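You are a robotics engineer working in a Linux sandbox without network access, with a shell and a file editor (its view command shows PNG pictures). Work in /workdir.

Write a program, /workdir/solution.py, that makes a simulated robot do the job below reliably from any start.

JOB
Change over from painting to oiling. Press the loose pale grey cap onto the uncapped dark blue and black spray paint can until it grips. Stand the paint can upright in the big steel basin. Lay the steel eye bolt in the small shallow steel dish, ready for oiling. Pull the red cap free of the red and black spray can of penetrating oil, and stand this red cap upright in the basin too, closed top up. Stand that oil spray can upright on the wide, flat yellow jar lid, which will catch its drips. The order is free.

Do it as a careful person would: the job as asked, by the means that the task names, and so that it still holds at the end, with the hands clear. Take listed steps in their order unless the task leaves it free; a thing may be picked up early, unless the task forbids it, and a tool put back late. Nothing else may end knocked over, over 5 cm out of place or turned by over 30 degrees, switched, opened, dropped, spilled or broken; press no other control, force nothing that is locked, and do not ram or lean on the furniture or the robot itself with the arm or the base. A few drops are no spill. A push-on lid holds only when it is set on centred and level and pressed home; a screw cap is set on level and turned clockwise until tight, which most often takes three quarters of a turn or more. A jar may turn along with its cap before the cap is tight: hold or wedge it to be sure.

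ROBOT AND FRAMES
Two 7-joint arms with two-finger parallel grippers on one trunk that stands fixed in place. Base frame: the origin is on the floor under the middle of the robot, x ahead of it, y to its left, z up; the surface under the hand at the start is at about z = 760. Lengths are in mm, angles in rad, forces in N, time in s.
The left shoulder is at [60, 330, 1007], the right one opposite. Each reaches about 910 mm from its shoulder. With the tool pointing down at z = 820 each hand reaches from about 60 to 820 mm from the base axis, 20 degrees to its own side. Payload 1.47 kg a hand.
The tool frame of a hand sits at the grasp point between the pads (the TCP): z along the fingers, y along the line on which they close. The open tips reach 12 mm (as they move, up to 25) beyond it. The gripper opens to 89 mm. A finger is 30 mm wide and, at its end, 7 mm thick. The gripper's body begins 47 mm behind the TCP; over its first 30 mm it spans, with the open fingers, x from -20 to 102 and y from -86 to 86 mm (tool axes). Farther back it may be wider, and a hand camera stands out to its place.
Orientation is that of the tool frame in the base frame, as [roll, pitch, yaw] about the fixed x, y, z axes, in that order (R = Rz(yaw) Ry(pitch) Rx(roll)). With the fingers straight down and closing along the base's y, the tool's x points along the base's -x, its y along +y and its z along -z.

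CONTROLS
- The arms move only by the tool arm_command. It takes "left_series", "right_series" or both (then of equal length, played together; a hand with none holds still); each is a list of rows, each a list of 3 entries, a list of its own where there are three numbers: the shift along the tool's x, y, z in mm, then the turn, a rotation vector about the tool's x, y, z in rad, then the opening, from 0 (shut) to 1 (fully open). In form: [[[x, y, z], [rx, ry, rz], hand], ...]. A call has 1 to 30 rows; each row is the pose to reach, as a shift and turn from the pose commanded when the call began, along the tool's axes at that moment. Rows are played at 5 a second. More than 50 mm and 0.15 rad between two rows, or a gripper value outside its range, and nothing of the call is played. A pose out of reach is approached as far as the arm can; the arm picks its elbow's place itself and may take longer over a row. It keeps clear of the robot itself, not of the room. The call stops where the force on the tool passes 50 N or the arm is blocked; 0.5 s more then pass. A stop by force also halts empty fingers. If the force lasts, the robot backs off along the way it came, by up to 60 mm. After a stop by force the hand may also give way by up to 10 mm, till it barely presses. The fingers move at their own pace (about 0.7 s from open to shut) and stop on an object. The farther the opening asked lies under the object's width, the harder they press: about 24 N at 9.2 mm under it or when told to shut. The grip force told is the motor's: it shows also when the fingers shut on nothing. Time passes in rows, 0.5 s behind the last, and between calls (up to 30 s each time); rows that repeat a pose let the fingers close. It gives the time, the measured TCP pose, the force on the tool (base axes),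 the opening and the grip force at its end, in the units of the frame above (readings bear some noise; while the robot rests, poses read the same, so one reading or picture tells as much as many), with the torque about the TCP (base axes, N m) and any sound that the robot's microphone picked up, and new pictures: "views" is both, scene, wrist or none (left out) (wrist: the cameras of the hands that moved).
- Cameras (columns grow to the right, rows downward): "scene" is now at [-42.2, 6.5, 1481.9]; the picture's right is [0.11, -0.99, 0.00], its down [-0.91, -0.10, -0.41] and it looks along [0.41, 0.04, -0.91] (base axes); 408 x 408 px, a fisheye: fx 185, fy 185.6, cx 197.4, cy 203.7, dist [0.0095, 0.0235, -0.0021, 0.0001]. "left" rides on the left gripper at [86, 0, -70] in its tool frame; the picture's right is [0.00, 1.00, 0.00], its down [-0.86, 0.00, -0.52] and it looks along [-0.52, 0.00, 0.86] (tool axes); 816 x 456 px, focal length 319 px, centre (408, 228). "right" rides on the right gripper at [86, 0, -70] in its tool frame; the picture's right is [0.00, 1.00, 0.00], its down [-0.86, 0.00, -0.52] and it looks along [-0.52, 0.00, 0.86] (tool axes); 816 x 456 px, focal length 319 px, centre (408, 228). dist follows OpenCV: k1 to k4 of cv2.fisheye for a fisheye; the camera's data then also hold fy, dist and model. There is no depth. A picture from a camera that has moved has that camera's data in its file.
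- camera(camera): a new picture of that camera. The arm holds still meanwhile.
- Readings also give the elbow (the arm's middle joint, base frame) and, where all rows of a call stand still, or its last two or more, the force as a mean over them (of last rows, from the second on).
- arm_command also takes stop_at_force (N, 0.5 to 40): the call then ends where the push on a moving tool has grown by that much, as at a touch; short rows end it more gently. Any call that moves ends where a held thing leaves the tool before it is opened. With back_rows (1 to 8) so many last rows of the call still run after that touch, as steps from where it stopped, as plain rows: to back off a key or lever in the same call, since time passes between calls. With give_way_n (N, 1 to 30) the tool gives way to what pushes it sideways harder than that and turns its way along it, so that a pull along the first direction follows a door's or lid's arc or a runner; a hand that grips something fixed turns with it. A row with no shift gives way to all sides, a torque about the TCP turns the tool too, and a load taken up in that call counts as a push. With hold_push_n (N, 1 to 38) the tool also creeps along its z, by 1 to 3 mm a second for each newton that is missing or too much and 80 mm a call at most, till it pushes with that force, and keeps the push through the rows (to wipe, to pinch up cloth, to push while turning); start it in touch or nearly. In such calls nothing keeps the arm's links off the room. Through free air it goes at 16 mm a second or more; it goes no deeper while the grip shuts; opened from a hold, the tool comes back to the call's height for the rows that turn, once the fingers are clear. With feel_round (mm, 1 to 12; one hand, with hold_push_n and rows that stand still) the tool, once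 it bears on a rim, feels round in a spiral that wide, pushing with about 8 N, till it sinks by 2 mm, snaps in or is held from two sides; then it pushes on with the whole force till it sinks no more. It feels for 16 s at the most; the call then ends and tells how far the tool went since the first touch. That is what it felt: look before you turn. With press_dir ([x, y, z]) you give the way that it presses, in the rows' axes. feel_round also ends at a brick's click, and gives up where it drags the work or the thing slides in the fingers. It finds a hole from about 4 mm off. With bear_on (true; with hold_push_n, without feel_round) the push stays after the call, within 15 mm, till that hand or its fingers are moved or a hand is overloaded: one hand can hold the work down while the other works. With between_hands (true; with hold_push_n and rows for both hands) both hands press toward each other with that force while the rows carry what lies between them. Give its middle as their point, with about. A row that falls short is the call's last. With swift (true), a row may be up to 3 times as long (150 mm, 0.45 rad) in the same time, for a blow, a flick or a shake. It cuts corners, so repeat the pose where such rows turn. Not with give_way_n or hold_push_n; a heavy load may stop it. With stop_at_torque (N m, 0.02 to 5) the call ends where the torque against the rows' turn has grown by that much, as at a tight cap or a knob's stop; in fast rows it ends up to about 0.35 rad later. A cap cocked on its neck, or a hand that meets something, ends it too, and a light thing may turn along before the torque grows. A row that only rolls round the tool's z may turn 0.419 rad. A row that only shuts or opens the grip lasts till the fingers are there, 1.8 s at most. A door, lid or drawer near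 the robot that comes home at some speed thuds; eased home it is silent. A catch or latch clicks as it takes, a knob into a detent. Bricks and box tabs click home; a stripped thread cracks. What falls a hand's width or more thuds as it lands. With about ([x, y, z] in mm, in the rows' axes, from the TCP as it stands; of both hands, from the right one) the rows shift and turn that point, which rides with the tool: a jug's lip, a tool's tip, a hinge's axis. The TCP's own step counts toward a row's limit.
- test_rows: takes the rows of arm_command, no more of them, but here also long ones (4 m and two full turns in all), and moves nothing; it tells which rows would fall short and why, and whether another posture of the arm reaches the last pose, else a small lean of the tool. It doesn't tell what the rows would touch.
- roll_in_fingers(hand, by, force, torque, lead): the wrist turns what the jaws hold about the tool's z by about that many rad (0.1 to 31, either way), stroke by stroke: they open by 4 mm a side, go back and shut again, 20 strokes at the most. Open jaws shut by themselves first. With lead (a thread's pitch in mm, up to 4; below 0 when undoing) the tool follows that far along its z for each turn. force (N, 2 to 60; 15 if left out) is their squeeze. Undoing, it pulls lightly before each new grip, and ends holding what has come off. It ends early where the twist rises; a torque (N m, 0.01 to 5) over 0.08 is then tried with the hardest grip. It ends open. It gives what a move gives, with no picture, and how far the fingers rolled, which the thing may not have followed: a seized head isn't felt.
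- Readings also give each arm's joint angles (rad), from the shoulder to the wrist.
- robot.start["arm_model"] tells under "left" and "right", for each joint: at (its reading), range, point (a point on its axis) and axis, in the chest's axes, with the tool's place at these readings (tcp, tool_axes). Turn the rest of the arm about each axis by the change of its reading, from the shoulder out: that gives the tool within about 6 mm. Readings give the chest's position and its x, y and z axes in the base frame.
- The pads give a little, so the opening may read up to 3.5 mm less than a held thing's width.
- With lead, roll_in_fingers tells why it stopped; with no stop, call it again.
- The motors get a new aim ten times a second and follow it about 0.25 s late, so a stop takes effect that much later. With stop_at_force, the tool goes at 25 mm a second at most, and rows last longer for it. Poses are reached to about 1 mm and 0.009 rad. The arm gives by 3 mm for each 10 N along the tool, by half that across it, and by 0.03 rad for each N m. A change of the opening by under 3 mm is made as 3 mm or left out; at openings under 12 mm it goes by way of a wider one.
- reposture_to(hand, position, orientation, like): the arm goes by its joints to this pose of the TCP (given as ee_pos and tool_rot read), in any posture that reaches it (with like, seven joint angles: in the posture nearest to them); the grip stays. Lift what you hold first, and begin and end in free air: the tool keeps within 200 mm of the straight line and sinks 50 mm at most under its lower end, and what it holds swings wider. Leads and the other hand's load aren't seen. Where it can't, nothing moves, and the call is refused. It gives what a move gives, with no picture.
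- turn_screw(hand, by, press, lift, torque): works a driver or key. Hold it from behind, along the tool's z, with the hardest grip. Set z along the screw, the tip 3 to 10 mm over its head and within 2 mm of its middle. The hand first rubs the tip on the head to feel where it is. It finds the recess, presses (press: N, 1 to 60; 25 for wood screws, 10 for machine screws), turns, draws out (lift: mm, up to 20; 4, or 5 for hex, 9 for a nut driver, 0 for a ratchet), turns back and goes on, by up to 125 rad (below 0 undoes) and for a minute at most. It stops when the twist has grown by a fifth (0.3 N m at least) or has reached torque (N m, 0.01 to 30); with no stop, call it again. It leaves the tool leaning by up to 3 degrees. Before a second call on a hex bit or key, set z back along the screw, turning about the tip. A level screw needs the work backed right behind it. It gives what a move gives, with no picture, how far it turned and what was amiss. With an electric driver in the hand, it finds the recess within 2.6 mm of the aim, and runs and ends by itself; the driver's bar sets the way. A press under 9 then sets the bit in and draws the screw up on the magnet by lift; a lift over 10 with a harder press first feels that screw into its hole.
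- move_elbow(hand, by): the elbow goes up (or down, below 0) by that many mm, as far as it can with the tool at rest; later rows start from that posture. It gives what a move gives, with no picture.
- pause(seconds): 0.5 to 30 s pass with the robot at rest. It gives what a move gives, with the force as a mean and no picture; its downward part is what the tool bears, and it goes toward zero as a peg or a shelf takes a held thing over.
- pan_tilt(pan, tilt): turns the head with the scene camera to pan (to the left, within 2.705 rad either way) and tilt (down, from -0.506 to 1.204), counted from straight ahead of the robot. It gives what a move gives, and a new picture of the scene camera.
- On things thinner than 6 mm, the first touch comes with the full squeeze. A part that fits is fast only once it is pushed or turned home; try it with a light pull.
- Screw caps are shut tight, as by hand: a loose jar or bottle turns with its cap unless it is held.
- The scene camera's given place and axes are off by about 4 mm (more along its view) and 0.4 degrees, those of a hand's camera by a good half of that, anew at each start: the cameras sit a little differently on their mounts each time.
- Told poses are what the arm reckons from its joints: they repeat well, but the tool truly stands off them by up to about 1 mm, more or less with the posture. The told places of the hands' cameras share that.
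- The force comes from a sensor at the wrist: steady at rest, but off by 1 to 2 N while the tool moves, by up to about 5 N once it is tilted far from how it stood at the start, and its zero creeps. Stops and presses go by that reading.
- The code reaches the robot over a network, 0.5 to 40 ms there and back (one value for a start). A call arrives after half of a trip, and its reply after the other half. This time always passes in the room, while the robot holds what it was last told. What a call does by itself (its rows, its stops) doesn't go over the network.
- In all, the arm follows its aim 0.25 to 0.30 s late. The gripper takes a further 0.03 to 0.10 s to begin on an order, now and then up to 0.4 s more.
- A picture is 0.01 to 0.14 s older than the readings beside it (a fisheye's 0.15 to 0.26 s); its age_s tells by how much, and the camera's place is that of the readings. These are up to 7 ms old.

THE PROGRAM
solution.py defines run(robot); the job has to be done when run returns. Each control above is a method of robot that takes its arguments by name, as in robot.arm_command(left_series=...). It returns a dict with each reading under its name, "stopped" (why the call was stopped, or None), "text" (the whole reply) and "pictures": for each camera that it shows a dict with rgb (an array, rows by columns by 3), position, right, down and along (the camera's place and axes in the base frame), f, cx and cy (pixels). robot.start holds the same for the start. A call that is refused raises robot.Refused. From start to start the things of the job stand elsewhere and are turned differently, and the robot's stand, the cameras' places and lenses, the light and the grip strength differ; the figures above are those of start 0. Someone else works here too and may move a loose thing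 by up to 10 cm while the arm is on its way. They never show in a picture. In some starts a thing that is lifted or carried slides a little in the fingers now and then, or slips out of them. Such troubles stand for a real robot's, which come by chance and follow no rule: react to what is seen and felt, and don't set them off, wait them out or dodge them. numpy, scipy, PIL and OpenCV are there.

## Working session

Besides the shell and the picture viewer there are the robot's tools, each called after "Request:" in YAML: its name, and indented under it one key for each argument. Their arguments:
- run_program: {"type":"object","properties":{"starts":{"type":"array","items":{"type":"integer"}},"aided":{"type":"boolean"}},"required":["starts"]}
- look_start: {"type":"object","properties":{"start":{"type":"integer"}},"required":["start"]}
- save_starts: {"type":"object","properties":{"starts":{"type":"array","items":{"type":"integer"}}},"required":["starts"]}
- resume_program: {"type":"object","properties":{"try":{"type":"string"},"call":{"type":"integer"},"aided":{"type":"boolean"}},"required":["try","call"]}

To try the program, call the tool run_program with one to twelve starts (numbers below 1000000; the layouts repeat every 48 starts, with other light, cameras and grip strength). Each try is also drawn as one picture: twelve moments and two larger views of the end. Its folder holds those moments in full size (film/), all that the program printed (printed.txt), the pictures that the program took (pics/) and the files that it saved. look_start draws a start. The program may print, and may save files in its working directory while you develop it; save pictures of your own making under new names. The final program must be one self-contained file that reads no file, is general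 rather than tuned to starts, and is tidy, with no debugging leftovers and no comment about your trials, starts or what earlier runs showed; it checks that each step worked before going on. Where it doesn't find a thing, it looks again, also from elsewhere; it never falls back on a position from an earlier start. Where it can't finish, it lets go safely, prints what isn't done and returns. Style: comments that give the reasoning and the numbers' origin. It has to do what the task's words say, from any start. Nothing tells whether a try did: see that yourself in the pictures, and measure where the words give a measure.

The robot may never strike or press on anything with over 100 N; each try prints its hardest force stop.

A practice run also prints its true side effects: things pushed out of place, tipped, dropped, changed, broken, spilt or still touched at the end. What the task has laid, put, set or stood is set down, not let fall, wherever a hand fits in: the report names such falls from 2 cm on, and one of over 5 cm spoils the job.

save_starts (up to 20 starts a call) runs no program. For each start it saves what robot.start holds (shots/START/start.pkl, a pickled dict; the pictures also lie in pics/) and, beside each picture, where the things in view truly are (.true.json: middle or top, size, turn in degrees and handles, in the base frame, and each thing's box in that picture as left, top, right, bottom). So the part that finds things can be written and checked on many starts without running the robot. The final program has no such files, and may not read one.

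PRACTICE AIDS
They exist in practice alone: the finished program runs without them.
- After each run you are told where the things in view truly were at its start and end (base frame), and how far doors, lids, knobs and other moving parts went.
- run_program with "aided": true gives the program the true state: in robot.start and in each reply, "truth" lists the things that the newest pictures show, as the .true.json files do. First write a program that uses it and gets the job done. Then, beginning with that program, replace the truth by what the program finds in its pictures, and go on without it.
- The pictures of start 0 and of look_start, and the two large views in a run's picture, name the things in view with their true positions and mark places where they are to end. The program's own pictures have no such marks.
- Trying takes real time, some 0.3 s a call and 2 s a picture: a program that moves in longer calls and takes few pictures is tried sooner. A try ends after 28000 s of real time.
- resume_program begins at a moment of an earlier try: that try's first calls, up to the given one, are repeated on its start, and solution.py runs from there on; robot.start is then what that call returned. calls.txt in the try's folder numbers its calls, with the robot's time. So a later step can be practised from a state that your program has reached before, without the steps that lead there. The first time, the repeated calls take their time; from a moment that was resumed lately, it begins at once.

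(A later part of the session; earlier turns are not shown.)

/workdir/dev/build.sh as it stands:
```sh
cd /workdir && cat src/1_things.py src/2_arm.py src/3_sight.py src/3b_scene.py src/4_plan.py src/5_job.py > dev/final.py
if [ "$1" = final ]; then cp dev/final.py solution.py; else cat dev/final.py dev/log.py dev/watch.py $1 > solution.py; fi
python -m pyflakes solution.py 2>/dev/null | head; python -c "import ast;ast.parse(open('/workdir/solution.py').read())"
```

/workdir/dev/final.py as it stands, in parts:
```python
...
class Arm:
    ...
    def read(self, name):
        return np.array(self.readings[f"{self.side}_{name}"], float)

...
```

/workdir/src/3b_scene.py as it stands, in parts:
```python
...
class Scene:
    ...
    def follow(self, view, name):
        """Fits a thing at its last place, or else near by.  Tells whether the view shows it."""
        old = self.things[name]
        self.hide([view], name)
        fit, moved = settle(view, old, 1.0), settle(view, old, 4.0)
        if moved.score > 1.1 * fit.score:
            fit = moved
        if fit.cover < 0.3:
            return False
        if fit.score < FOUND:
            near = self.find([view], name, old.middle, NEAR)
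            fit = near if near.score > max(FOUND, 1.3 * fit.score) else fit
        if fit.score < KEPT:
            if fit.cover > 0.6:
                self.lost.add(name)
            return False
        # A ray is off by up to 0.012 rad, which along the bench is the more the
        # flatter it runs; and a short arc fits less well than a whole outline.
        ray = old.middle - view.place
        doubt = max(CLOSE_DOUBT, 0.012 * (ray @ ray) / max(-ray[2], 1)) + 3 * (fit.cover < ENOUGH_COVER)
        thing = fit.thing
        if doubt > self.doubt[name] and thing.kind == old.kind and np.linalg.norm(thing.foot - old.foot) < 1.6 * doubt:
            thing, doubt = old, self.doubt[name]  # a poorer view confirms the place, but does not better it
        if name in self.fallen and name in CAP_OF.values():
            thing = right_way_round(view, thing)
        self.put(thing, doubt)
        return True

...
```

```bash
cd /workdir; cat src/4_plan.py
```

```text
# ---------------------------------------------------------------------------
# Planning: grasps, places to set down, and ways between them
# ---------------------------------------------------------------------------

HEADINGS = np.arange(-180, 180, 15) * DEG
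LEANS = np.array([20, 10, 30, 0, 40, 50, -20]) * DEG  # best first: 20 gives view and reach
STAND_OFF = 95.0  # from this far back the camera has the thing in the middle of its picture
CLOSE_BY = 60.0  # from this far back the tips are still clear of a can's nozzle
LEAST_ROOM = 5.0  # twice the error of a place seen from close by
GOOD_ROOM = 25.0
TIGHT_ROOM = 12.0  # a load passes things this closely only where GOOD_ROOM would mean going over them
CARRY_HEIGHT = 28.0  # over what is under a load, which may slide down in the fingers by 20
MOST_ACROSS = 270.0  # any farther over the middle and a hand would near the parked one
ROOM_COST = 0.08  # per mm under GOOD_ROOM, against 1 for each radian of wrist turn

# A place for a load: its base, an extra cost, and the bearing of its axis where that matters.
Spot = namedtuple("Spot", "base cost bearing", defaults=(0.0, None))
# A way to take a thing: grasp(thing) gives the pose for the thing as it was last seen.
Pick = namedtuple("Pick", "cost arm grasp")
NO_PICK = Pick(np.inf, None, None)


def grasp_opening(thing):
    """The bolt is taken with narrow jaws, as the tips then no longer advance while shutting."""
    return 26.0 if thing.kind == "eye bolt" else FULL_OPENING


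def held_width(thing):
    return 2 * (BOLT_RADIUS if thing.kind == "eye bolt" else thing.shape.radius)


def release_opening(thing):
    """Seven to spare on each side; wider jaws would come near a vessel's wall."""
    return held_width(thing) + 14


def grip_point(thing):
    upside_down = thing.toppled and not thing.lying
    return thing.at(thing.shape.length - thing.shape.grip if upside_down else thing.shape.grip)


def grasps(thing):
    """Groups of grasp poses, the best group first; in a group the thing sits alike in the hand."""
    place = grip_point(thing)
    if not thing.lying:
        return [np.array([[*place, 0, lean, heading] for heading in HEADINGS]) for lean in LEANS]
    if thing.toppled:  # held at its middle, it stays level
        return [np.array([[*thing.middle, 0, lean, bearing(thing.axis * sense)]])
                for lean in (0, 12 * DEG, -12 * DEG) for sense in (1, -1)]
    # A small lean or tilt only serves to reach a far bolt; the tips must still get low enough.
    groups = []
    for tilt, lean, _ in sorted(box([0, 8, -8], [0, 12, -12, 24, -24], [0]) * DEG,
                                key=lambda angles: 1.6 * abs(angles[0]) + abs(angles[1])):
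        for heading in bearing(thing.axis), bearing(-thing.axis):
            pose = np.array([0, 0, 0, tilt, lean, heading])
            tips = placed(hand_points(grasp_opening(thing)), pose)
            pose[:3] = place - tip_reach(0) * rotation(pose)[:, 2]
            pose[2] = place[2] - BOLT_RADIUS + 1 - tips[:, 2].min()
            groups.append(pose[None])
    return groups


def unwound(arm, poses):
    """The poses with headings within half a turn of outward, as the wrist can take them."""
    poses = np.array(poses)
    outward = arm.chain.outward(poses)
    poses[..., 5] = outward + wrap(poses[..., 5] - outward)
    return poses


def room(arm, poses, points, things, wrist_up=False, wrist_play=0):
    """The clearance of hand and wrist at each pose; below zero where it cannot be taken."""
    flat = poses.reshape(-1, 6)
    joints, reached = arm.chain.solve(flat, wrist_up)
    hand, wrist = placed(points, flat), arm.chain.wrist_points(joints)
    lowest = np.where(points[:, 2] > -40, BENCH - 3, BENCH + 15)  # only the fingers may come near the bench
    reached &= (hand[..., 2] > lowest).all(1) & (wrist[..., 2].min(1) > BENCH + 30)
    reached &= apart(wrist, arm.chain.shoulder * [1, -1, 1]).min(1) > 170  # the robot keeps off its other arm
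    for pose in arm.unreached:
        reached &= (apart(flat, pose) > 60) | (abs(wrap(flat[:, 3:] - pose[3:])).max(1) > 12 * DEG)
    least = np.minimum(clearance(hand, things), clearance(wrist, things) - wrist_play)
    return np.where(reached, least, -1).reshape(poses.shape[:-1])


def price(arm, poses, rooms):
    twist = abs(poses[:, 5] - arm.chain.outward(poses))
    across = np.maximum(0, -arm.sign * poses[:, 1])
    cost = twist + ROOM_COST * np.maximum(0, GOOD_ROOM - rooms) + (across / 150) ** 2
    return np.where((rooms >= LEAST_ROOM) & (across < MOST_ACROSS), cost, np.inf)


def raised(arm, pose):
    """A pose over this one at which the hand clears everything, drawn in as far as reach needs."""
    hanging = pose[2] - placed(arm.points(), pose)[:, 2].min()
    high = shifted(pose, UP * max(0, TRAVEL_HEIGHT - 25 + hanging - pose[2]))
    tries = shifted(np.tile(high, (12, 1)), np.arange(12)[:, None] * -20 * level(arm.chain.outward(pose)))
    return tries[np.argmax(arm.chain.solve(tries)[1])]


def grasp_rooms(arm, poses, opening, things):
    """The clearance at the grasps, on the way in along the fingers, and above that."""
    off = backed(poses, STAND_OFF)
    way = np.stack([poses, backed(poses, STAND_OFF / 2), off], 1)
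    points = hand_points(opening)
    over = clearance(placed(points, shifted(off, 60 * UP)), things)
    return np.minimum(room(arm, way, points, things).min(1), over)


def best_placement(arm, load, spots, things, near):
    """The pose that sets the load on one of the spots at least cost from the near pose, and that cost."""
    # Whether it stands or lies, the load is set down as it was taken up.
    lean = math.atan2(load.axis[0], -load.axis[2])
    lean -= round((lean - near[4]) / (90 * DEG)) * 90 * DEG
    angles = near[3] if load.kind == "eye bolt" else 0, lean
    poses, extra = [], []
    for spot in spots:
        headings = np.r_[near[5], HEADINGS]
        if spot.bearing is not None:
            headings = [near[5] + spot.bearing - bearing(load.out_of_tool(near).axis)]
        for heading in headings:
            pose = np.array([0, 0, 0, *angles, heading])
            poses.append(shifted(pose, spot.base - load.out_of_tool(pose).base))
            extra.append(spot.cost)
    poses = unwound(arm, np.reshape(poses, (-1, 6)))
    if not len(poses):
        return None, np.inf
    points = hand_points(release_opening(load))
    body = placed(load.points(), poses)
    over = shifted(poses, np.maximum(0, lift_needed(body, things, TIGHT_ROOM) + CARRY_HEIGHT)[:, None] * UP)
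    way = np.stack([poses, over, backed(poses, STAND_OFF)], 1)
    rooms = room(arm, way, points, things).min(1)
    # What the load stands on is not in its way, so only things reaching above its foot count.
    body[..., 2] = np.maximum(body[..., 2], body[..., 2].min(1, keepdims=True) + 12)
    fits = clearance(body, [thing for thing in things if CAP_OF.get(thing.kind) != load.kind])
    costs = price(arm, poses, np.minimum(rooms, np.where(fits > 8, 1e3, fits))) + extra
    costs += 0.6 * abs(poses[:, 5] - near[5]) + apart(poses, near) / 150
    return poses[np.argmin(costs)], costs.min()


def best_pick(arms, thing, spots, things):
    """The best grasp from which the same hand can also set the thing on one of the spots."""
    best = NO_PICK
    for group, candidates in enumerate(grasps(thing)):
        if best.cost < 1 + 0.3 * group:
            break
        for arm in arms:
            poses = unwound(arm, candidates)
            costs = price(arm, poses, grasp_rooms(arm, poses, grasp_opening(thing), things))
            costs[arm.chain.solve(poses)[0][:, 5] < Chain.LEAST_PITCH] = np.inf
            index = np.argmin(costs)
            cost = costs[index] + 0.3 * group + apart(thing.foot, arm.chain.shoulder) / 1000
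            if cost < best.cost:
                load = thing.into_tool(poses[index])
                cost += best_placement(arm, load, spots, things, poses[index])[1]
            if cost < best.cost:
                best = Pick(cost, arm, lambda seen, group=group, index=index: grasps(seen)[group][index])
    return best


def tipping_grasps(thing):
    """Grasps from which the hand can roll a toppled thing a quarter turn, the way its fingers point.

    One that lies then stands on its foot; one that is upside down then lies.
    """
    ways = [bearing(-thing.axis)] if thing.lying else HEADINGS[::2]
    return np.array([[*grip_point(thing), 0, sense * lean * DEG, way + (sense < 0) * np.pi]
                     for lean in (45, 55, 35, 65, 25) for sense in (1, -1) for way in ways])


def tipping_path(thing, grasp, count):
    """The poses of that quarter turn.  It is made about the leading edge, which bears a can's weight."""
    sense = np.sign(grasp[4])
    way = sense * level(grasp[5])
    edge = thing.base + way * (thing.shape.length / 2 if thing.lying else thing.shape.radius)
    turns = np.linspace(0, 90 * DEG, count)
    poses = np.tile(grasp, (count, 1))
    poses[:, :3] = edge + Rotation.from_rotvec(turns[:, None] * np.cross(UP, way)).apply(grasp[:3] - edge)
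    poses[:, 2] += 8 * (turns / turns[-1]) ** 2  # it ends just clear of the bench, to be set down by feel
    poses[:, 4] -= sense * turns
    return poses


def best_tipping(arms, thing, things, inland):
    """The best grasp for a quarter turn of a toppled thing where it is."""
    best = NO_PICK
    for arm in arms:
        poses = unwound(arm, tipping_grasps(thing))
        paths = np.array([tipping_path(thing, pose, 6) for pose in poses])
        bodies = np.array([placed(thing.into_tool(path[0]).points(), path) for path in paths])
        way = np.concatenate([paths, backed(paths[:, -1:], STAND_OFF)], 1)
        # In so wide a swing the arm may pick a posture with the wrist well off the one reckoned here.
        rooms = np.min([grasp_rooms(arm, poses, FULL_OPENING, things), clearance(bodies, things).min(1),
                        room(arm, way, hand_points(FULL_OPENING), things, wrist_play=45).min(1),
                        inland(bodies[:, -1]).min(1) + 20], 0)
        # Leaning backward, the camera is low and sees the thing poorly on the way in.
        costs = price(arm, poses, rooms) + abs(abs(poses[:, 4]) - 45 * DEG) + 2 * np.maximum(0, -poses[:, 4])
        if costs.min() < best.cost:
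            best = Pick(costs.min(), arm, lambda seen, index=np.argmin(costs): tipping_grasps(seen)[index])
    return best


def carry_path(arm, end, things, inland):
    """A way for the load to the end's place that stays as low as it can.

    A low load does little harm should it slip, so a way round a tall thing is
    preferred to one over it.  The way ends above the end, or at it if that is high enough.
    """
    start, points = arm.pose, arm.points()
    aside = np.cross(UP, level(bearing(end[:3] - start[:3])))
    vias = [start + (end - start) / 2]
    if apart(start, end) > 60:
        vias += [shifted(start + (end - start) * part, aside * swerve)
                 for swerve in (70, -70, 140, -140, 220, -220) for part in (0.25, 0.5, 0.75)]
    ways = []
    for via in vias[:1] + [via for via in vias[1:] if inland(via) > 20]:
        poses = np.vstack([start, between([start, via, end], 15)])
        along = np.r_[0, np.cumsum(apart(poses[1:], poses[:-1]))]
        cloud = placed(points, poses)
        floor = poses[:, 2] + lift_needed(cloud, [], 0)
        # Rise in good time: flat for a step either side of an obstacle, then down at two in one.
        fall = 2 * np.maximum(0, abs(along[:, None] - along) - 16)
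        for margin, penalty in (GOOD_ROOM, 0), (TIGHT_ROOM, 200):
            need = poses[:, 2] + lift_needed(cloud, things, margin) + CARRY_HEIGHT
            need[-1] = max(need[-1], end[2])
            heights = (need - fall).max(1)
            cost = along[-1] + np.trapezoid(heights - floor - CARRY_HEIGHT, along) / 25 + penalty
            ways.append((cost, np.c_[poses[:, :2], heights, poses[:, 3:]]))
    for _, poses in sorted(ways, key=lambda way: way[0]):
        if arm.chain.solve(poses, slack=15)[1].all():  # in passing, the elbow may open a little more
            return poses
    raise Trouble(f"no way to carry the {arm.load.kind}")


SideHold = namedtuple("SideHold", "cost hold pull")
HOLD_HEIGHT = 85.0  # the pads lie on the can's body, well under the other hand's tips
HOLD_LEAN = 78 * DEG  # any steeper and the holding hand's camera would hang over the cap
PULL = 50.0  # the cap's rim, 130 up the can, must rise over the nozzle at 162


def hold_pose(can, heading):
    """The TCP stops 4 short of the axis, which keeps the palm well off the can."""
    return backed([*can.at(HOLD_HEIGHT), 0, HOLD_LEAN, heading], 4)


def plan_uncapping(left, right, can, things):
    """Poses at which the left hand holds the can from the side and the right pulls its cap."""
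    holds = np.array([hold_pose(can, heading) for heading in np.arange(-105, -44, 10) * DEG])
    off = backed(holds, STAND_OFF + 25)
    high = off.copy()
    high[:, 2] = left.home[2]
    way = np.stack([holds, off, (off + high) / 2, high], 1)
    hold_rooms = room(left, way, hand_points(FULL_OPENING), things, wrist_up=True).min(1)
    best = SideHold(np.inf, None, None)
    for hold, hold_room in zip(holds, hold_rooms):
        if hold_room < GOOD_ROOM:
            continue
        # Facing the holding hand, the pulling hand has its fingers to either side of it.
        pulls = unwound(right, [[*can.at(can.shape.grip), 0, lean * DEG, hold[5] + np.pi + turn * DEG]
                                for lean in (10, 20, 30) for turn in (-40, -20, 0)])
        holder = cKDTree(placed(hand_points(FULL_OPENING), hold))
        rooms = np.minimum(grasp_rooms(right, pulls, FULL_OPENING, things),
                           room(right, shifted(pulls, PULL * UP), hand_points(FULL_OPENING), things))
        hands_apart = holder.query(placed(hand_points(FULL_OPENING), pulls))[0].min(1)
        costs = price(right, pulls, np.where(hands_apart > GOOD_ROOM, rooms, -1))
        costs += abs(hold[5] + 75 * DEG) + abs(wrap(pulls[:, 5] - hold[5] - np.pi)) * 1.5
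        best = min(best, SideHold(costs.min(), hold, pulls[np.argmin(costs)]), key=lambda plan: plan.cost)
    return best if best.hold is not None else None
```

```bash
cd /workdir; head -c 29000 src/5_job.py
```

```text
# ---------------------------------------------------------------------------
# The job
# ---------------------------------------------------------------------------

SEAT = 147.5  # height of the grey cap's rim on the paint can
BASIN_SPREAD = 39.0  # cap and can stand this far off the middle: 12 apart, 5 inside the flat of the floor
MOST_SLIDE = 26.0  # a load that touches higher than this rests on something else
LEAST_WEIGHT = 1.4  # N; the cans weigh 2.8 and 3.9, a cap next to nothing
TOUCH = 4.0  # N; the force reads up to 2 N off while the hand moves
# For a hand on its own side: x, y, height over the bench and lean.  From the first
# the two cameras see all that is in reach; the others look behind things.
VIEWPOINTS = (500, 220, 380, 35), (380, 60, 330, 20), (650, 80, 330, 30), (470, 450, 330, 25)
MIDDLE = 540, 30  # both hands reach here with ease, and the left one also from the side
ELBOW_ROOM = 200.0  # a can farther than this from a thing is not in the way of a hand that takes it
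TRIES = 8  # of one part of the job before it is given up
ROUNDS = 60  # the job takes 6 or 7 when nothing goes wrong

# A part of the job.  ready: what it needs is known and stands.  waits: it is better done later.
Part = namedtuple("Part", "words done ready action waits", defaults=(False,))


class Job:
    def __init__(self, robot):
        readings = dict(robot.start)
        self.left, self.right = self.arms = [Arm(robot, side, readings) for side in ("left", "right")]
        self.scene = Scene(self.arms)
        self.things = self.scene.things
        self.cap_grips = False
        self.misses = 0  # how often a thing was not where the hand came for it
        self.unplaced = set()  # wherever these fell, they are yet to be set down by hand

    # -- moving about and looking ------------------------------------------

    def others(self, *names):
        return [thing for name, thing in self.things.items() if name not in names]

    def travel(self, arm, pose):
        """Takes an empty hand up over everything, across, and down to the pose."""
        self.park(self.right if arm is self.left else self.left)
        if arm.bent_back:
            self.park(arm)  # this sets its posture right
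        arm.move(raised(arm, arm.pose), raised(arm, pose), pose)

    def park(self, arm):
        if not arm.parked:
            arm.opening = FULL_OPENING
            high = raised(arm, arm.pose)
            arm.move(high, raised(arm, np.r_[high[:2], arm.home[2:5], high[5]]))
            arm.reposture(arm.home)
            arm.parked = True

    def look(self, arm, need=None):
        """Takes a picture; the plan is void if a thing has moved or the needed one is not seen."""
        before = dict(self.things)
        self.scene.look(arm)
        if need and need not in self.scene.seen:
            self.scene.lost.add(need)
            self.misses += 1
            raise Trouble(f"the {need} is not where it was")
        for name, new in self.things.items():
            if new.kind != before[name].kind or np.linalg.norm(new.foot - before[name].foot) > 20:
                raise Changed(f"the {name} has moved")

    def survey(self, views=()):
        """Looks over the bench with each hand, and from more places as long as something is missing."""
        views = list(views)
        # A look-alike that has misled the search would do so again from the same place.
        first = max(0, self.misses - 1) if self.scene.missing() else 0
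        for index, (x, y, height, lean) in enumerate(np.roll(VIEWPOINTS, -first, 0)):
            if index and not self.scene.missing():
                break
            for arm in self.arms:
                self.travel(arm, np.array([x, arm.sign * y, BENCH + height, 0, lean * DEG, 0]))
                views.append(self.scene.look(arm))
            self.scene.search(views)

    # -- taking, carrying and setting down ---------------------------------

    def inland(self, points):
        """How far inside the area that the job's things span; there the bench is sure to be bare."""
        sides = ConvexHull(self.scene.ground).equations
        return -(points[..., :2] @ sides[:, :2].T + sides[:, 2]).max(-1)

    def free_spots(self, name):
        """Bare places for a thing, the best first."""
        grid = box(np.arange(250, 800, 30), np.arange(-300, 400, 30), [BENCH])
        outside = np.all([apart(grid, thing.middle) > thing.shape.radius for thing in self.others(name)], 0)
        grid = grid[outside & (self.inland(grid) > 45)]
        space = clearance(grid[:, None], self.others(name)) - SHAPES[name].radius
        costs = apart(grid, MIDDLE) / 100 + ROOM_COST * np.maximum(0, 50 - space)
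        return [Spot(grid[i], costs[i]) for i in np.argsort(costs) if space[i] > GOOD_ROOM]

    def approach(self, name, pick):
        """Brings the open hand round the thing, correcting the grasp by looks from ever closer."""
        def aim():
            return unwound(arm, pick.grasp(self.things[name]))

        arm = pick.arm
        if arm is None:
            raise OutOfReach(name)
        arm.opening = FULL_OPENING
        off = backed(aim(), STAND_OFF)
        high = raised(arm, off)
        self.travel(arm, high)
        if high[2] - off[2] > 50:  # see that nothing has come into the way before going down
            self.look(arm)
        for distance in STAND_OFF, CLOSE_BY:
            arm.move(backed(aim(), distance))
            self.look(arm, need=name)
        thing, grasp = self.things[name], aim()
        if grasp_rooms(arm, grasp[None], grasp_opening(thing), self.others(name))[0] < LEAST_ROOM / 2:
            raise Trouble(f"there is no room for the hand at the {name}")
        arm.opening = grasp_opening(thing)
        arm.move(backed(grasp, CLOSE_BY - 8), within=1.2)
        if name == "eye bolt":  # the bench itself gives the height
            if not arm.feel(shifted(grasp, 8 * UP), TOUCH, 5.0):
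                arm.feel(shifted(grasp, -5 * UP), TOUCH / 2)
            arrived = arm.pose[2] < grasp[2] + 2.5
            arm.move(shifted(arm.pose, 1.0 * UP))
        else:
            arrived = not arm.feel(grasp, TOUCH, 5.0)
        if not arrived:
            arm.move(backed(grasp, STAND_OFF))
            raise Trouble(f"the fingers met something on their way round the {name}")
        if name != "eye bolt":  # shutting on a can that was moved meanwhile could knock it over
            try:
                self.look(arm, need=name)
            except Trouble:
                arm.move(backed(grasp, STAND_OFF))
                raise

    def grip(self, name, pick):
        """Gets hold of a thing.  Returns the arm."""
        self.approach(name, pick)
        arm, thing = pick.arm, self.things[name]
        arm.tare = arm.read("contact_force")[2]
        arm.set_opening(held_width(thing) - FULL_SQUEEZE)
        if not arm.opening + 3 < arm.gap < held_width(thing) + 3:
            self.release(arm, grasp_opening(thing))
            self.scene.lost.add(name)
            raise Trouble(f"the fingers missed the {name}")
        arm.load = self.things.pop(name).into_tool(arm.measured())
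        arm.load.foot[1] -= arm.load.at(arm.load.shape.grip)[1]  # the fingers have centred it
        return arm

    def take(self, name, goal):
        """Picks the thing up with a grasp that also suits the goal.  Returns the arm."""
        arm = self.grip(name, best_pick(self.arms, self.things[name], goal(), self.others(name)))
        self.unplaced.discard(name)
        arm.move(shifted(arm.pose, CARRY_HEIGHT * UP))
        self.weigh(arm)
        return arm

    def carry(self, arm, path):
        """Moves with a load.  A can that slid down on to the bench would be dragged till it
        tips, so while one hangs low it goes slowly and a change in its weight stops the move."""
        if name_of(arm.load.kind) not in CAP_OF:
            return arm.move(*path)
        poses = between([arm.pose, *path], CARRY_STEP)
        low = lift_needed(placed(arm.points(), poses), [], 0) > -2 * CARRY_HEIGHT
        for run in np.split(np.arange(len(poses)), np.flatnonzero(np.diff(low)) + 1):
            if not low[run[0]]:
                arm.move(*poses[run])
            elif arm.play(poses[run], stop_at_force=TOUCH / 2):
                break
        self.weigh(arm)

    def weigh(self, arm):
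        """Checks that a can still hangs in the fingers."""
        name = name_of(arm.load.kind)
        if name not in CAP_OF or arm.weight > LEAST_WEIGHT:
            return
        # Either it has slid down on to something, or only its cap is left in the fingers.
        can, high = arm.load.out_of_tool(arm.pose), arm.pose
        foot = np.r_[can.foot[:2], BENCH]
        if can.kind == name or "pop" not in arm.heard and arm.feel(shifted(high, -10 * UP), TOUCH):
            self.scene.put(Thing(can.kind, foot))
            self.release(arm, FULL_OPENING)
            raise Dropped(can.kind, arm)
        arm.move(high)
        self.leave_can(name, arm, foot)
        self.cap_grips &= name != "paint can"
        raise Trouble(f"the {CAP_OF[name]} came off by itself")

    def leave_can(self, name, arm, foot):
        """Notes that the hand holds only the cap, and that its can stands bare."""
        can, cap = arm.load, CAP_OF[name]
        self.scene.put(Thing(name, foot))
        arm.load = Thing(cap, can.at(can.shape.length - SHAPES[cap].length), can.axis)

    def bring(self, arm, goal, target=None, short=0.0):
        """Carries the load to just over its goal, looking on the way.  Returns the final pose.

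        With short, the hand stops that far before the goal, where its load does not hide it.
        """
        for _ in range(12):
            end, cost = best_placement(arm, arm.load, goal(), self.others(), arm.pose)
            if not np.isfinite(cost):
                raise OutOfReach(name_of(arm.load.kind))
            stop = shifted(end, -short * level(end[5]))
            stop[2] += max(0, lift_needed(placed(arm.points(), end), self.others(), TIGHT_ROOM) + CARRY_HEIGHT)
            if apart(arm.pose, stop) < 15 and abs(arm.pose[3:] - stop[3:]).max() < 0.15 \
                    and (target is None or target in self.scene.seen):
                return end
            path = carry_path(arm, stop, self.others(), self.inland)
            leg = np.cumsum(apart(path[1:], path[:-1])) < 200  # look again after this much way
            self.carry(arm, path[np.r_[True, leg]])
            self.scene.look(arm)
            if target in self.scene.lost:
                raise Trouble(f"the {target} is not where it was")
        raise Trouble(f"the place for the {arm.load.kind} could not be made out")

    def lower(self, arm, end):
        """Goes over the end pose and down; tells whether the load came to bear at about that height."""
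        arm.move(np.r_[end[:2], arm.pose[2], end[3:]], within=1.0)
        arm.feel(shifted(end, 10 * UP), TOUCH, 5.0)
        return arm.feel(shifted(end, -12 * UP), TOUCH / 2) and arm.pose[2] - end[2] < MOST_SLIDE

    def release(self, arm, opening):
        arm.load = None
        arm.set_opening(opening)
        arm.move(backed(arm.pose, STAND_OFF))

    def let_go(self, arm, end):
        """Leaves the load where the end pose has it, and sees that it stays there."""
        thing = arm.load.out_of_tool(end).settled()
        name = self.scene.put(thing)
        self.release(arm, release_opening(thing))
        self.look(arm, need=name)

    def set_down(self, arm, goal, target=None):
        """Carries the load to its goal and lets go once it is seen and felt to stand there."""
        for _ in range(3):
            end = self.bring(arm, goal, target)
            over = np.r_[end[:2], arm.pose[2], end[3:]]
            before = self.things.get(target)
            bears = self.lower(arm, end)
            self.scene.look(arm)
            stayed = not target or (target not in self.scene.lost and apart(self.things[target].foot, before.foot) < 10)
            if bears and stayed:
                return self.let_go(arm, end)
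            arm.move(over)
        raise Trouble(f"the {arm.load.kind} did not come to rest as it should")

    def transfer(self, name, goal, target=None):
        self.set_down(self.take(name, goal), goal, target)

    def bring_nearer(self, name):
        """Moves a thing to the middle of the bench, where both hands can get at it."""
        spots = [spot for spot in self.free_spots(name) if apart(spot.base, self.things[name].foot) > 50]
        self.transfer(name, lambda: spots[:8])

    def clear_way_to(self, name):
        """Moves the nearest standing can away from a thing that no hand can get at."""
        known = self.scene.known()
        cans = [can for can in CAP_OF if can != name and {can, name} <= set(known) and not known[can].toppled
                and apart(known[can].foot, known[name].middle) < ELBOW_ROOM]
        if not cans:
            raise OutOfReach(name)
        can = min(cans, key=lambda can: apart(known[can].foot, known[name].middle))
        spots = sorted(self.free_spots(can), key=lambda spot: -apart(spot.base, known[name].middle))
        self.transfer(can, lambda: [Spot(spot.base, rank / 3) for rank, spot in enumerate(spots[:48:4])])

    def make_room_for_tipping(self, name):
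        """Lays a toppled thing at the place, and in the direction, in which it is most easily rolled."""
        thing, others = self.things[name], self.others(name)
        goals = []
        for spot in self.free_spots(name)[:20:2]:
            for way in HEADINGS[::3] if thing.lying else [None]:
                moved = Thing(thing.kind, thing.foot, thing.axis if way is None else level(way))
                moved.foot += spot.base - moved.base
                cost = best_tipping(self.arms, moved, others, self.inland).cost
                goals += [Spot(spot.base, cost + spot.cost / 2, way)] if np.isfinite(cost) else []
        self.transfer(name, lambda: goals)

    def set_upright(self, name):
        """Rolls a toppled thing a quarter turn toward upright."""
        pick = best_tipping(self.arms, self.things[name], self.others(name), self.inland)
        if pick.arm is None:
            return self.make_room_for_tipping(name)
        arm = self.grip(name, pick)
        path = tipping_path(arm.load.out_of_tool(arm.measured()), arm.pose, 30)
        end = shifted(path[-1], -8 * UP)
        # As the hand tilts its force reads up to 5 N off, and a can's weight of 4 N comes on to it.
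        if arm.play(path, stop_at_force=12) or not self.lower(arm, end):
            raise Trouble(f"the {name} did not roll as it should")
        self.let_go(arm, end)

    # -- the parts of the job ----------------------------------------------

    def basin_spots(self, name):
        basin = self.things["basin"]
        floor = basin.at(basin.shape.floor)
        # Each takes the side away from the other, which leaves that one room and the shorter way in.
        rival = self.things.get("paint can" if name == "red cap" else "red cap", basin)
        # The hand has most room when it faces straight in or out, so the sides match its headings.
        away = HEADINGS[np.argmax(level(HEADINGS) @ (floor - rival.foot))]
        return [Spot(floor + BASIN_SPREAD * level(away + turn), 1 - math.cos(turn))
                for turn in np.arange(12) * 30 * DEG]

    def uncap_oil_can(self):
        can = self.things["oil can"]
        plan = plan_uncapping(self.left, self.right, can, self.others("oil can"))
        if plan is None:
            return self.make_room_for_uncapping()
        left, right = self.arms
        heading = plan.hold[5]
        off = backed(plan.hold, STAND_OFF + 25)
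        high = np.r_[off[:2], left.home[2], off[3:]]
        self.park(right)
        self.park(left)
        left.reposture(high, wrist_up=True)
        try:
            self.look(left)
            for distance in STAND_OFF + 25, CLOSE_BY + 5:
                left.move(backed(hold_pose(self.things["oil can"], heading), distance))
                self.look(left, need="oil can")
            # From the side 1 N tips the can, too little to feel, so the hand
            # looks on in steps too short to push it over should it be moved.
            hold = hold_pose(self.things["oil can"], heading)
            for distance in 44, 22, 0:
                left.move(backed(hold, distance))
                self.look(left, need="oil can")
            left.set_opening(held_width(can) - FULL_SQUEEZE)
            if left.gap < left.opening + 3:
                raise Trouble("the fingers missed the oil can")
            self.pull_cap(plan.pull)
        finally:
            if abs(left.pose[2] - off[2]) < 40:
                left.set_opening(FULL_OPENING)
            left.move(np.r_[off[:2], max(off[2], left.pose[2]), off[3:]], high)
            left.reposture(left.home)
            left.parked = True
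        self.set_down(right, lambda: self.basin_spots("red cap"), "basin")

    def pull_cap(self, pull):
        left, right = self.arms
        off = backed(pull, STAND_OFF)
        right.move(raised(right, off), off)
        try:
            self.look(right)
            can = self.things["oil can"]
            pull[:3] = can.at(can.shape.grip)
            # The holding fingers have centred the can between them.
            across = rotation(left.pose)[:, 1]
            pull[:3] += across * (across @ (left.measured()[:3] - pull[:3]))
            right.move(backed(pull, CLOSE_BY - 8), within=1.2)
            if right.feel(pull, TOUCH, 5.0):
                raise Trouble("the fingers met something on their way round the red cap")
            right.tare = right.read("contact_force")[2]
            right.set_opening(held_width(can) - FULL_SQUEEZE)
            # The two arms together give about 2 mm for each newton, so the way must be long.
            stopped = right.play(between([pull, shifted(pull, 0.8 * PULL * UP)], 2.0))
            right.heard.clear()  # this pop is not the grey cap's
            if stopped or abs(right.weight) > 5:
                right.move(pull)
                raise Trouble("the red cap did not come free")
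            if right.gap < right.opening + 3:
                self.scene.lost.add("oil can")
                raise Trouble("the fingers lost the red cap")
        except Trouble:
            right.set_opening(FULL_OPENING)
            right.move(off)
            raise
        right.load = self.things["oil can"].into_tool(pull)
        self.leave_can("oil can", right, [*pull[:2], can.foot[2]])
        right.move(shifted(pull, (PULL + 15) * UP))

    def make_room_for_uncapping(self):
        for spot in self.free_spots("oil can"):
            moved = Thing("capped oil can", spot.base)
            if plan_uncapping(self.left, self.right, moved, self.others("oil can")) \
                    and apart(spot.base, self.things["oil can"].foot) > 20:
                return self.transfer("oil can", lambda: [spot])
        raise OutOfReach("oil can")

    def cap_paint_can(self):
        def seat():
            return [Spot(self.things["paint can"].at(SEAT))]

        try:
            arm = self.take("grey cap", seat)
            end = self.bring(arm, seat, "paint can", short=70)
        except OutOfReach:
            self.empty_hands()
            return self.bring_nearer("paint can")
        can = self.things["paint can"]
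        over = np.r_[end[:2], arm.pose[2], end[3:]]
        arm.move(over)
        self.scene.look(arm)  # a last check, for the cap's rim must not come down on the nozzle
        if "paint can" in self.scene.lost or apart(self.things["paint can"].foot, can.foot) > 8:
            raise Changed("the paint can has moved")
        if not self.lower(arm, end):
            arm.move(over)
            raise Trouble("the cap did not go over the paint can's dome")
        # The cap snaps on at about 12 N; pushed much harder, it would slide in the fingers.
        # Stretched out, the arm gives by 1 mm for each newton, so the way must be long.
        arm.heard.clear()
        arm.feel(shifted(arm.pose, -33 * UP), 17, 1.5)
        self.cap_grips = "snap" in arm.heard
        self.scene.put(Thing("capped paint can", can.foot))
        self.release(arm, FULL_OPENING)
        self.look(arm, need="paint can")

    def press_cap_home(self):
        """Presses with the fingertips on a cap that sits on its can but was not heard to snap."""
        can = self.things["paint can"]
        pick = best_pick(self.arms, can, [Spot(can.base)], self.others("paint can"))
        self.approach("paint can", pick)
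        arm, can, press = pick.arm, self.things["paint can"], pick.arm.pose
        arm.move(backed(press, STAND_OFF))
        arm.set_opening(25)
        points = placed(hand_points(25), press)
        tips = points[points[:, 2] < points[:, 2].min() + 1].mean(0)
        press = shifted(press, can.at(can.shape.length) - tips)
        arm.move(shifted(press, 15 * UP), within=1.0)
        pressed = arm.feel(shifted(press, -45 * UP), 24, 3.0)
        arm.move(shifted(press, 50 * UP))
        if not pressed:
            raise Trouble("the fingertips missed the grey cap")
        self.cap_grips = True  # lifting the can by its cap puts this to the test

    def stand_in_basin(self, name):
        if self.in_basin("paint can"):  # beside the tall can no hand can reach the floor
            return self.bring_nearer("paint can")
        try:
            self.transfer(name, lambda: self.basin_spots(name), "basin")
        except OutOfReach:
            if any(arm.load for arm in self.arms):
                raise
            if self.within("red cap", "basin", BASIN_SPREAD - 8) and name == "paint can":
                return self.stand_in_basin("red cap")  # it stands too near the middle
            self.bring_nearer(name)

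    def put_in_middle(self, name, target):
        self.transfer(name, lambda: [Spot(self.things[target].at(SHAPES[target].floor))], target)

    # -- what is done ------------------------------------------------------

    def within(self, name, vessel, distance):
        known = self.scene.known()
        return (name in known and vessel in known and name not in self.unplaced and not known[name].toppled
                and apart(known[name].middle, known[vessel].foot) < distance)

    def in_basin(self, name):
        return self.within(name, "basin", 56)

    def parts(self):
        """The parts of the job, in the order in which they are best done."""
        known = self.scene.known()
        kinds = {thing.kind for thing in known.values() if not thing.toppled}
        capped = "capped paint can" in kinds and self.cap_grips

        def have(*wanted):
            return kinds.issuperset(wanted)

        return [
            *(Part(f"stand the {name} up again", False, True, lambda name=name: self.set_upright(name))
              for name in sorted(known) if known[name].toppled),
            Part("pull the red cap off the oil can", have("oil can"),
                 have("capped oil can", "basin"), self.uncap_oil_can),
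            Part("stand the red cap in the basin", self.in_basin("red cap"),
                 have("red cap", "basin"), lambda: self.stand_in_basin("red cap")),
            Part("stand the oil can on the yellow lid", have("oil can") and self.within("oil can", "yellow lid", 18),
                 have("oil can", "yellow lid"), lambda: self.put_in_middle("oil can", "yellow lid")),
            Part("set the grey cap on the paint can", have("capped paint can"),
                 have("grey cap", "paint can"), self.cap_paint_can),
            Part("press the grey cap home", capped, have("capped paint can"), self.press_cap_home),
            Part("stand the paint can in the basin", self.in_basin("paint can"),
                 capped and have("basin"), lambda: self.stand_in_basin("paint can"),
                 waits=not self.in_basin("red cap")),
            Part("lay the eye bolt in the dish", self.within("eye bolt", "dish", 45),
                 have("eye bolt", "dish"), lambda: self.put_in_middle("eye bolt", "dish")),
        ]

    # -- the whole ---------------------------------------------------------

    def empty_hands(self):
        """Sets down whatever is held: on a free spot, or if that fails where the hand is."""
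        for arm in self.arms:
            if arm.load:
                spots = self.free_spots(name_of(arm.load.kind))[:10]
                self.attempt(lambda: self.set_down(arm, lambda: spots))
            if arm.load:
                arm.feel(shifted(arm.pose, (lift_needed(placed(arm.points(), arm.pose), [], 0) - 5) * UP), TOUCH)
                self.release(arm, release_opening(arm.load))

    def attempt(self, action):
        """Returns the trouble that the action met, if any."""
        try:
            action()
        except Trouble as trouble:
            print(f"  {trouble}")
            if isinstance(trouble, Dropped):
                self.unplaced.add(name_of(trouble.kind))
                self.scene.fallen[name_of(trouble.kind)] = trouble.arm.pose[:3]
                self.cap_grips &= trouble.kind != "capped paint can"  # the jolt may have loosened it
                trouble.arm.set_opening(FULL_OPENING)
                trouble.arm.call("pause", seconds=2)  # time for it to come to rest
            return trouble
        return None

    def perform(self, action):
        """Attempts an action and sees to it that the hands are empty afterwards."""
        trouble = self.attempt(action)
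        self.attempt(self.empty_hands)
        for arm in self.arms:
            self.cap_grips &= "pop" not in arm.heard
            arm.heard.clear()
        return trouble

    def begin(self):
        views = [self.scene.look(arm) for arm in self.arms]
        for arm in self.arms:
            self.park(arm)
        self.survey(views)

    def work(self):
        """Does the job.  Returns the parts that are not done."""
        tries, put_off = Counter(), Counter()
        surveyed = not self.attempt(self.begin)
        for _ in range(ROUNDS):
            todo = [part for part in self.parts() if part.ready and not part.done and tries[part.words] < TRIES]
            if not surveyed and (not todo or self.scene.missing() and tries["search"] < TRIES):
                surveyed = not self.attempt(self.survey)
                tries["search"] += bool(self.scene.missing())
                continue
            if not todo:
                break
            part = min(todo, key=lambda part: put_off[part.words] + 2.5 * part.waits)
            print(f"Next: {part.words}")
            trouble, surveyed = self.perform(part.action), False
            tries[part.words] += 0.5 if isinstance(trouble, (Changed, Dropped)) else 1
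            if isinstance(trouble, OutOfReach):
                put_off[part.words] += 1  # another part may clear the way; if none has, a can is moved aside
                if put_off[part.words] > 1 and not self.perform(lambda: self.clear_way_to(trouble.name)):
                    self.perform(part.action)
        for arm in self.arms:
            self.attempt(lambda: self.park(arm))
        return [part.words for part in self.parts() if not part.done]


def run(robot):
    undone = Job(robot).work()
    print("Not done: " + "; ".join(undone) if undone else "The job is done.")
```

```bash
cd /workdir; python - <<'E'
p='src/3b_scene.py'
s=open(p).read()
old='''        if doubt > self.doubt[name] and thing.kind == old.kind and np.linalg.norm(thing.foot - old.foot) < 1.6 * doubt:
            thing, doubt = old, self.doubt[name]  # a poorer view confirms the place, but does not better it
'''
new='''        unmoved = thing.kind == old.kind and np.linalg.norm(thing.foot - old.foot) < 1.6 * doubt
        if unmoved and doubt > self.doubt[name]:  # a poorer view confirms the place, but does not better it
            thing, doubt = old, self.doubt[name]
'''
assert old in s
open(p,'w').write(s.replace(old,new))
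E
sh dev/build.sh; awk 'length>120{print FILENAME": "FNR": "length}' src/*.py; cat dev/log.py dev/watch.py | head -120
```

```text
import re as _re, sys as _sys
np.set_printoptions(precision=1, suppress=True, linewidth=200)
_log = open('log.txt', 'w'); _call = Arm.call; _n = [0]
def _logged(self, control, **a):
    r = _call(self, control, **a); _n[0] += 1
    f = _sys._getframe(1); chain = []
    while f and len(chain) < 5: chain.append(f.f_code.co_name); f = f.f_back
    rows = a.get(self.side + '_series', [])
    heard = _re.findall(r'heard: [a-z, ]*', r.get('text', ''))
    m = self.measured()
    print(_n[0], f"t{self.readings['time_s']}", self.side[0], control[:6], len(rows), '<'.join(c for c in chain if c not in ('play',)), m[:3], (m[3:] / DEG).round(), 'F', self.read('contact_force'), 'gap', self.gap, self.read('grip_force'),
          self.load.kind if self.load else '-', heard or '', (r['stopped'] or '')[:130], file=_log, flush=True)
    return r
Arm.call = _logged




import pickle as _pickle, time as _time
_TN = {'spray can': 'paint can', 'penetrating oil can': 'oil can', 'eye bolt': 'eye bolt', 'steel basin': 'basin', 'steel parts dish': 'dish', 'yellow jar lid': 'yellow lid'}
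def _true(truth):
    out = {}
    for t in truth or []:
        n = _TN.get(t['name'])
        if t['name'] == 'lid': n = 'grey cap' if abs(min(t['size']) - 51) < 2.5 else 'red cap'
        if n: out[n] = t
    return out
_look, _settle, _find = Scene.look, settle, Scene.find
_k = [0]; _notes = []
def _centre(t):
    n = name_of(t.kind)
    return t.at(26.5 if n == 'eye bolt' else SHAPES[n].length / 2)
def _wlook(self, arm):
    t0 = _time.process_time(); _k[0] += 1; _notes.clear()
    before = {n: (t.kind, t.foot.copy(), t.axis.copy()) for n, t in self.things.items()}; lost0 = set(self.lost)
    loads0 = {a.side: a.load and (a.load.kind, a.load.foot.copy(), a.load.axis.copy()) for a in self.arms}
    view = _look(self, arm); R = arm.readings; T = _true(R.get('truth'))
    P = dict(R['pictures'][arm.side]); P.pop('rgb')
    _pickle.dump({'cam': P, 'side': arm.side, 'truth': T, 'mount': self.mount[arm.side], 'before': before, 'lost0': lost0, 'loads0': loads0,
                  'poses': {a.side: a.measured() for a in self.arms}, 'gaps': {a.side: a.gap for a in self.arms},
                  'joints': {a.side: a.read('joint angles') for a in self.arms},
                  'loads': {a.side: a.load and (a.load.kind, a.load.foot, a.load.axis) for a in self.arms},
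                  'things': {n: (t.kind, t.foot, t.axis) for n, t in self.things.items()}}, open(f'v{_k[0]:03d}.pkl', 'wb'))
    cv2.imwrite(f'v{_k[0]:03d}.png', R['pictures'][arm.side]['rgb'][..., ::-1])
    errs = [f"{n}:{np.linalg.norm(_centre(t) - T[n]['centre']):.0f}" for n, t in self.things.items() if n in T and n in self.seen]
    if arm.load and name_of(arm.load.kind) in T:
        l = arm.load.out_of_tool(arm.measured()); errs.append(f"LOAD {(_centre(l) - T[name_of(l.kind)]['centre']) @ rotation(arm.measured())} tilt {np.degrees(np.arccos(min(1, l.axis[2]))):.1f}")
    print(f'{_n[0]} V{_k[0]:03d} cpu{_time.process_time() - t0:.1f}', ' '.join(_notes), '| ERR', ' '.join(errs), '| LOST' if self.lost else '', *self.lost, file=_log, flush=True)
    return view
def _wfollow(self, view, name, _f=Scene.follow):
    self.hide([view], name); s = _settle(view, self.things[name]); r = _f(self, view, name)
    if s.cover > 0.2: _notes.append(f'{name[:5]}={s.score:.2f}/{s.cover:.1f}')
    return r
def _wfind(self, views, name, around, radius, *a):
    t0 = _time.process_time(); r = _find(self, views, name, around, radius, *a)
    if radius > 200 or r.score > FOUND: print(f'{_n[0]}   FIND', name, radius, len(views), r.thing and (r.thing.kind, r.thing.foot, r.thing.axis), f'{r.score:.2f} cpu{_time.process_time() - t0:.1f}', file=_log, flush=True)
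    return r
Scene.look, Scene.follow, Scene.find = _wlook, _wfollow, _wfind
_print = print
def print(*a, **k):
    _print(*a, **k)
    if 'file' not in k: _print(_n[0], '##', *a, file=_log, flush=True)
```

Request:
run_program:
  starts: [200]
  aided: true

```text
start 200: the program ran to its end; ended at 266 s after 176 calls; force stops 0; side effects: none; picture: runs/041_start200/film.png
truly, at the start (base frame, mm): spray can middle [708.0, -111.0, 849.0], turned 12.0 degrees; steel basin middle [570.0, -280.0, 797.0], turned -90.0 degrees; eye bolt middle [611.0, 39.0, 764.0], turned 179.0 degrees; steel parts dish middle [551.0, 542.0, 781.0], turned 95.0 degrees; penetrating oil can middle [755.0, 124.0, 841.0], turned 7.0 degrees; lid middle [755.0, 124.0, 913.0], turned 7.0 degrees; yellow jar lid middle [680.0, 300.0, 768.0], turned -90.0 degrees; lid middle [500.0, -50.0, 786.0], turned -90.0 degrees
truly, at the end (base frame, mm): spray can middle [610.0, -270.0, 853.0], turned 12.0 degrees; steel basin middle [570.0, -280.0, 797.0], turned -90.0 degrees; eye bolt middle [550.0, 544.0, 778.0], turned -165.0 degrees; steel parts dish middle [551.0, 542.0, 781.0], turned 95.0 degrees; penetrating oil can middle [681.0, 302.0, 857.0], turned 23.0 degrees; lid middle [530.0, -292.0, 787.0], turned -72.0 degrees; yellow jar lid middle [680.0, 300.0, 768.0], turned -90.0 degrees; lid middle [610.0, -270.0, 937.0], turned -90.0 degrees
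truly, parts that move: top middle drawer unit drawer slides from 0 (shut) to 455 (open) mm: 0 at the start, 0 to 0 on the way, 0 at the end; second middle drawer unit drawer slides from 0 (shut) to 455 (open) mm: 0 at the start, 0 to 0 on the way, 0 at the end; blue pliers handle turns from 0 (shut) to 32 (open) degrees: 0 at the start, 0 to 0 on the way, 0 at the end; red pliers handle turns from 0 (shut) to 32 (open) degrees: -0 at the start, -0 to -0 on the way, -0 at the end; third middle drawer unit drawer slides from 0 (shut) to 455 (open) mm: 0 at the start, 0 to 0 on the way, 0 at the end; top left drawer unit drawer slides from 0 (shut) to 455 (open) mm: 0 at the start, 0 to 0 on the way, 0 at the end; parts case lid turns from 0 (shut) to 115 (open) degrees: -0 at the start, -0 to -0 on the way, -0 at the end; second left drawer unit drawer slides from 0 (shut) to 455 (open) mm: 0 at the start, 0 to 0 on the way, 0 at the end
Next: pull the red cap off the oil can
Next: pull the red cap off the oil can
Next: stand the oil can on the yellow lid
Next: set the grey cap on the paint can
Next: stand the paint can in the basin
Next: lay the eye bolt in the dish
The job is done.
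```

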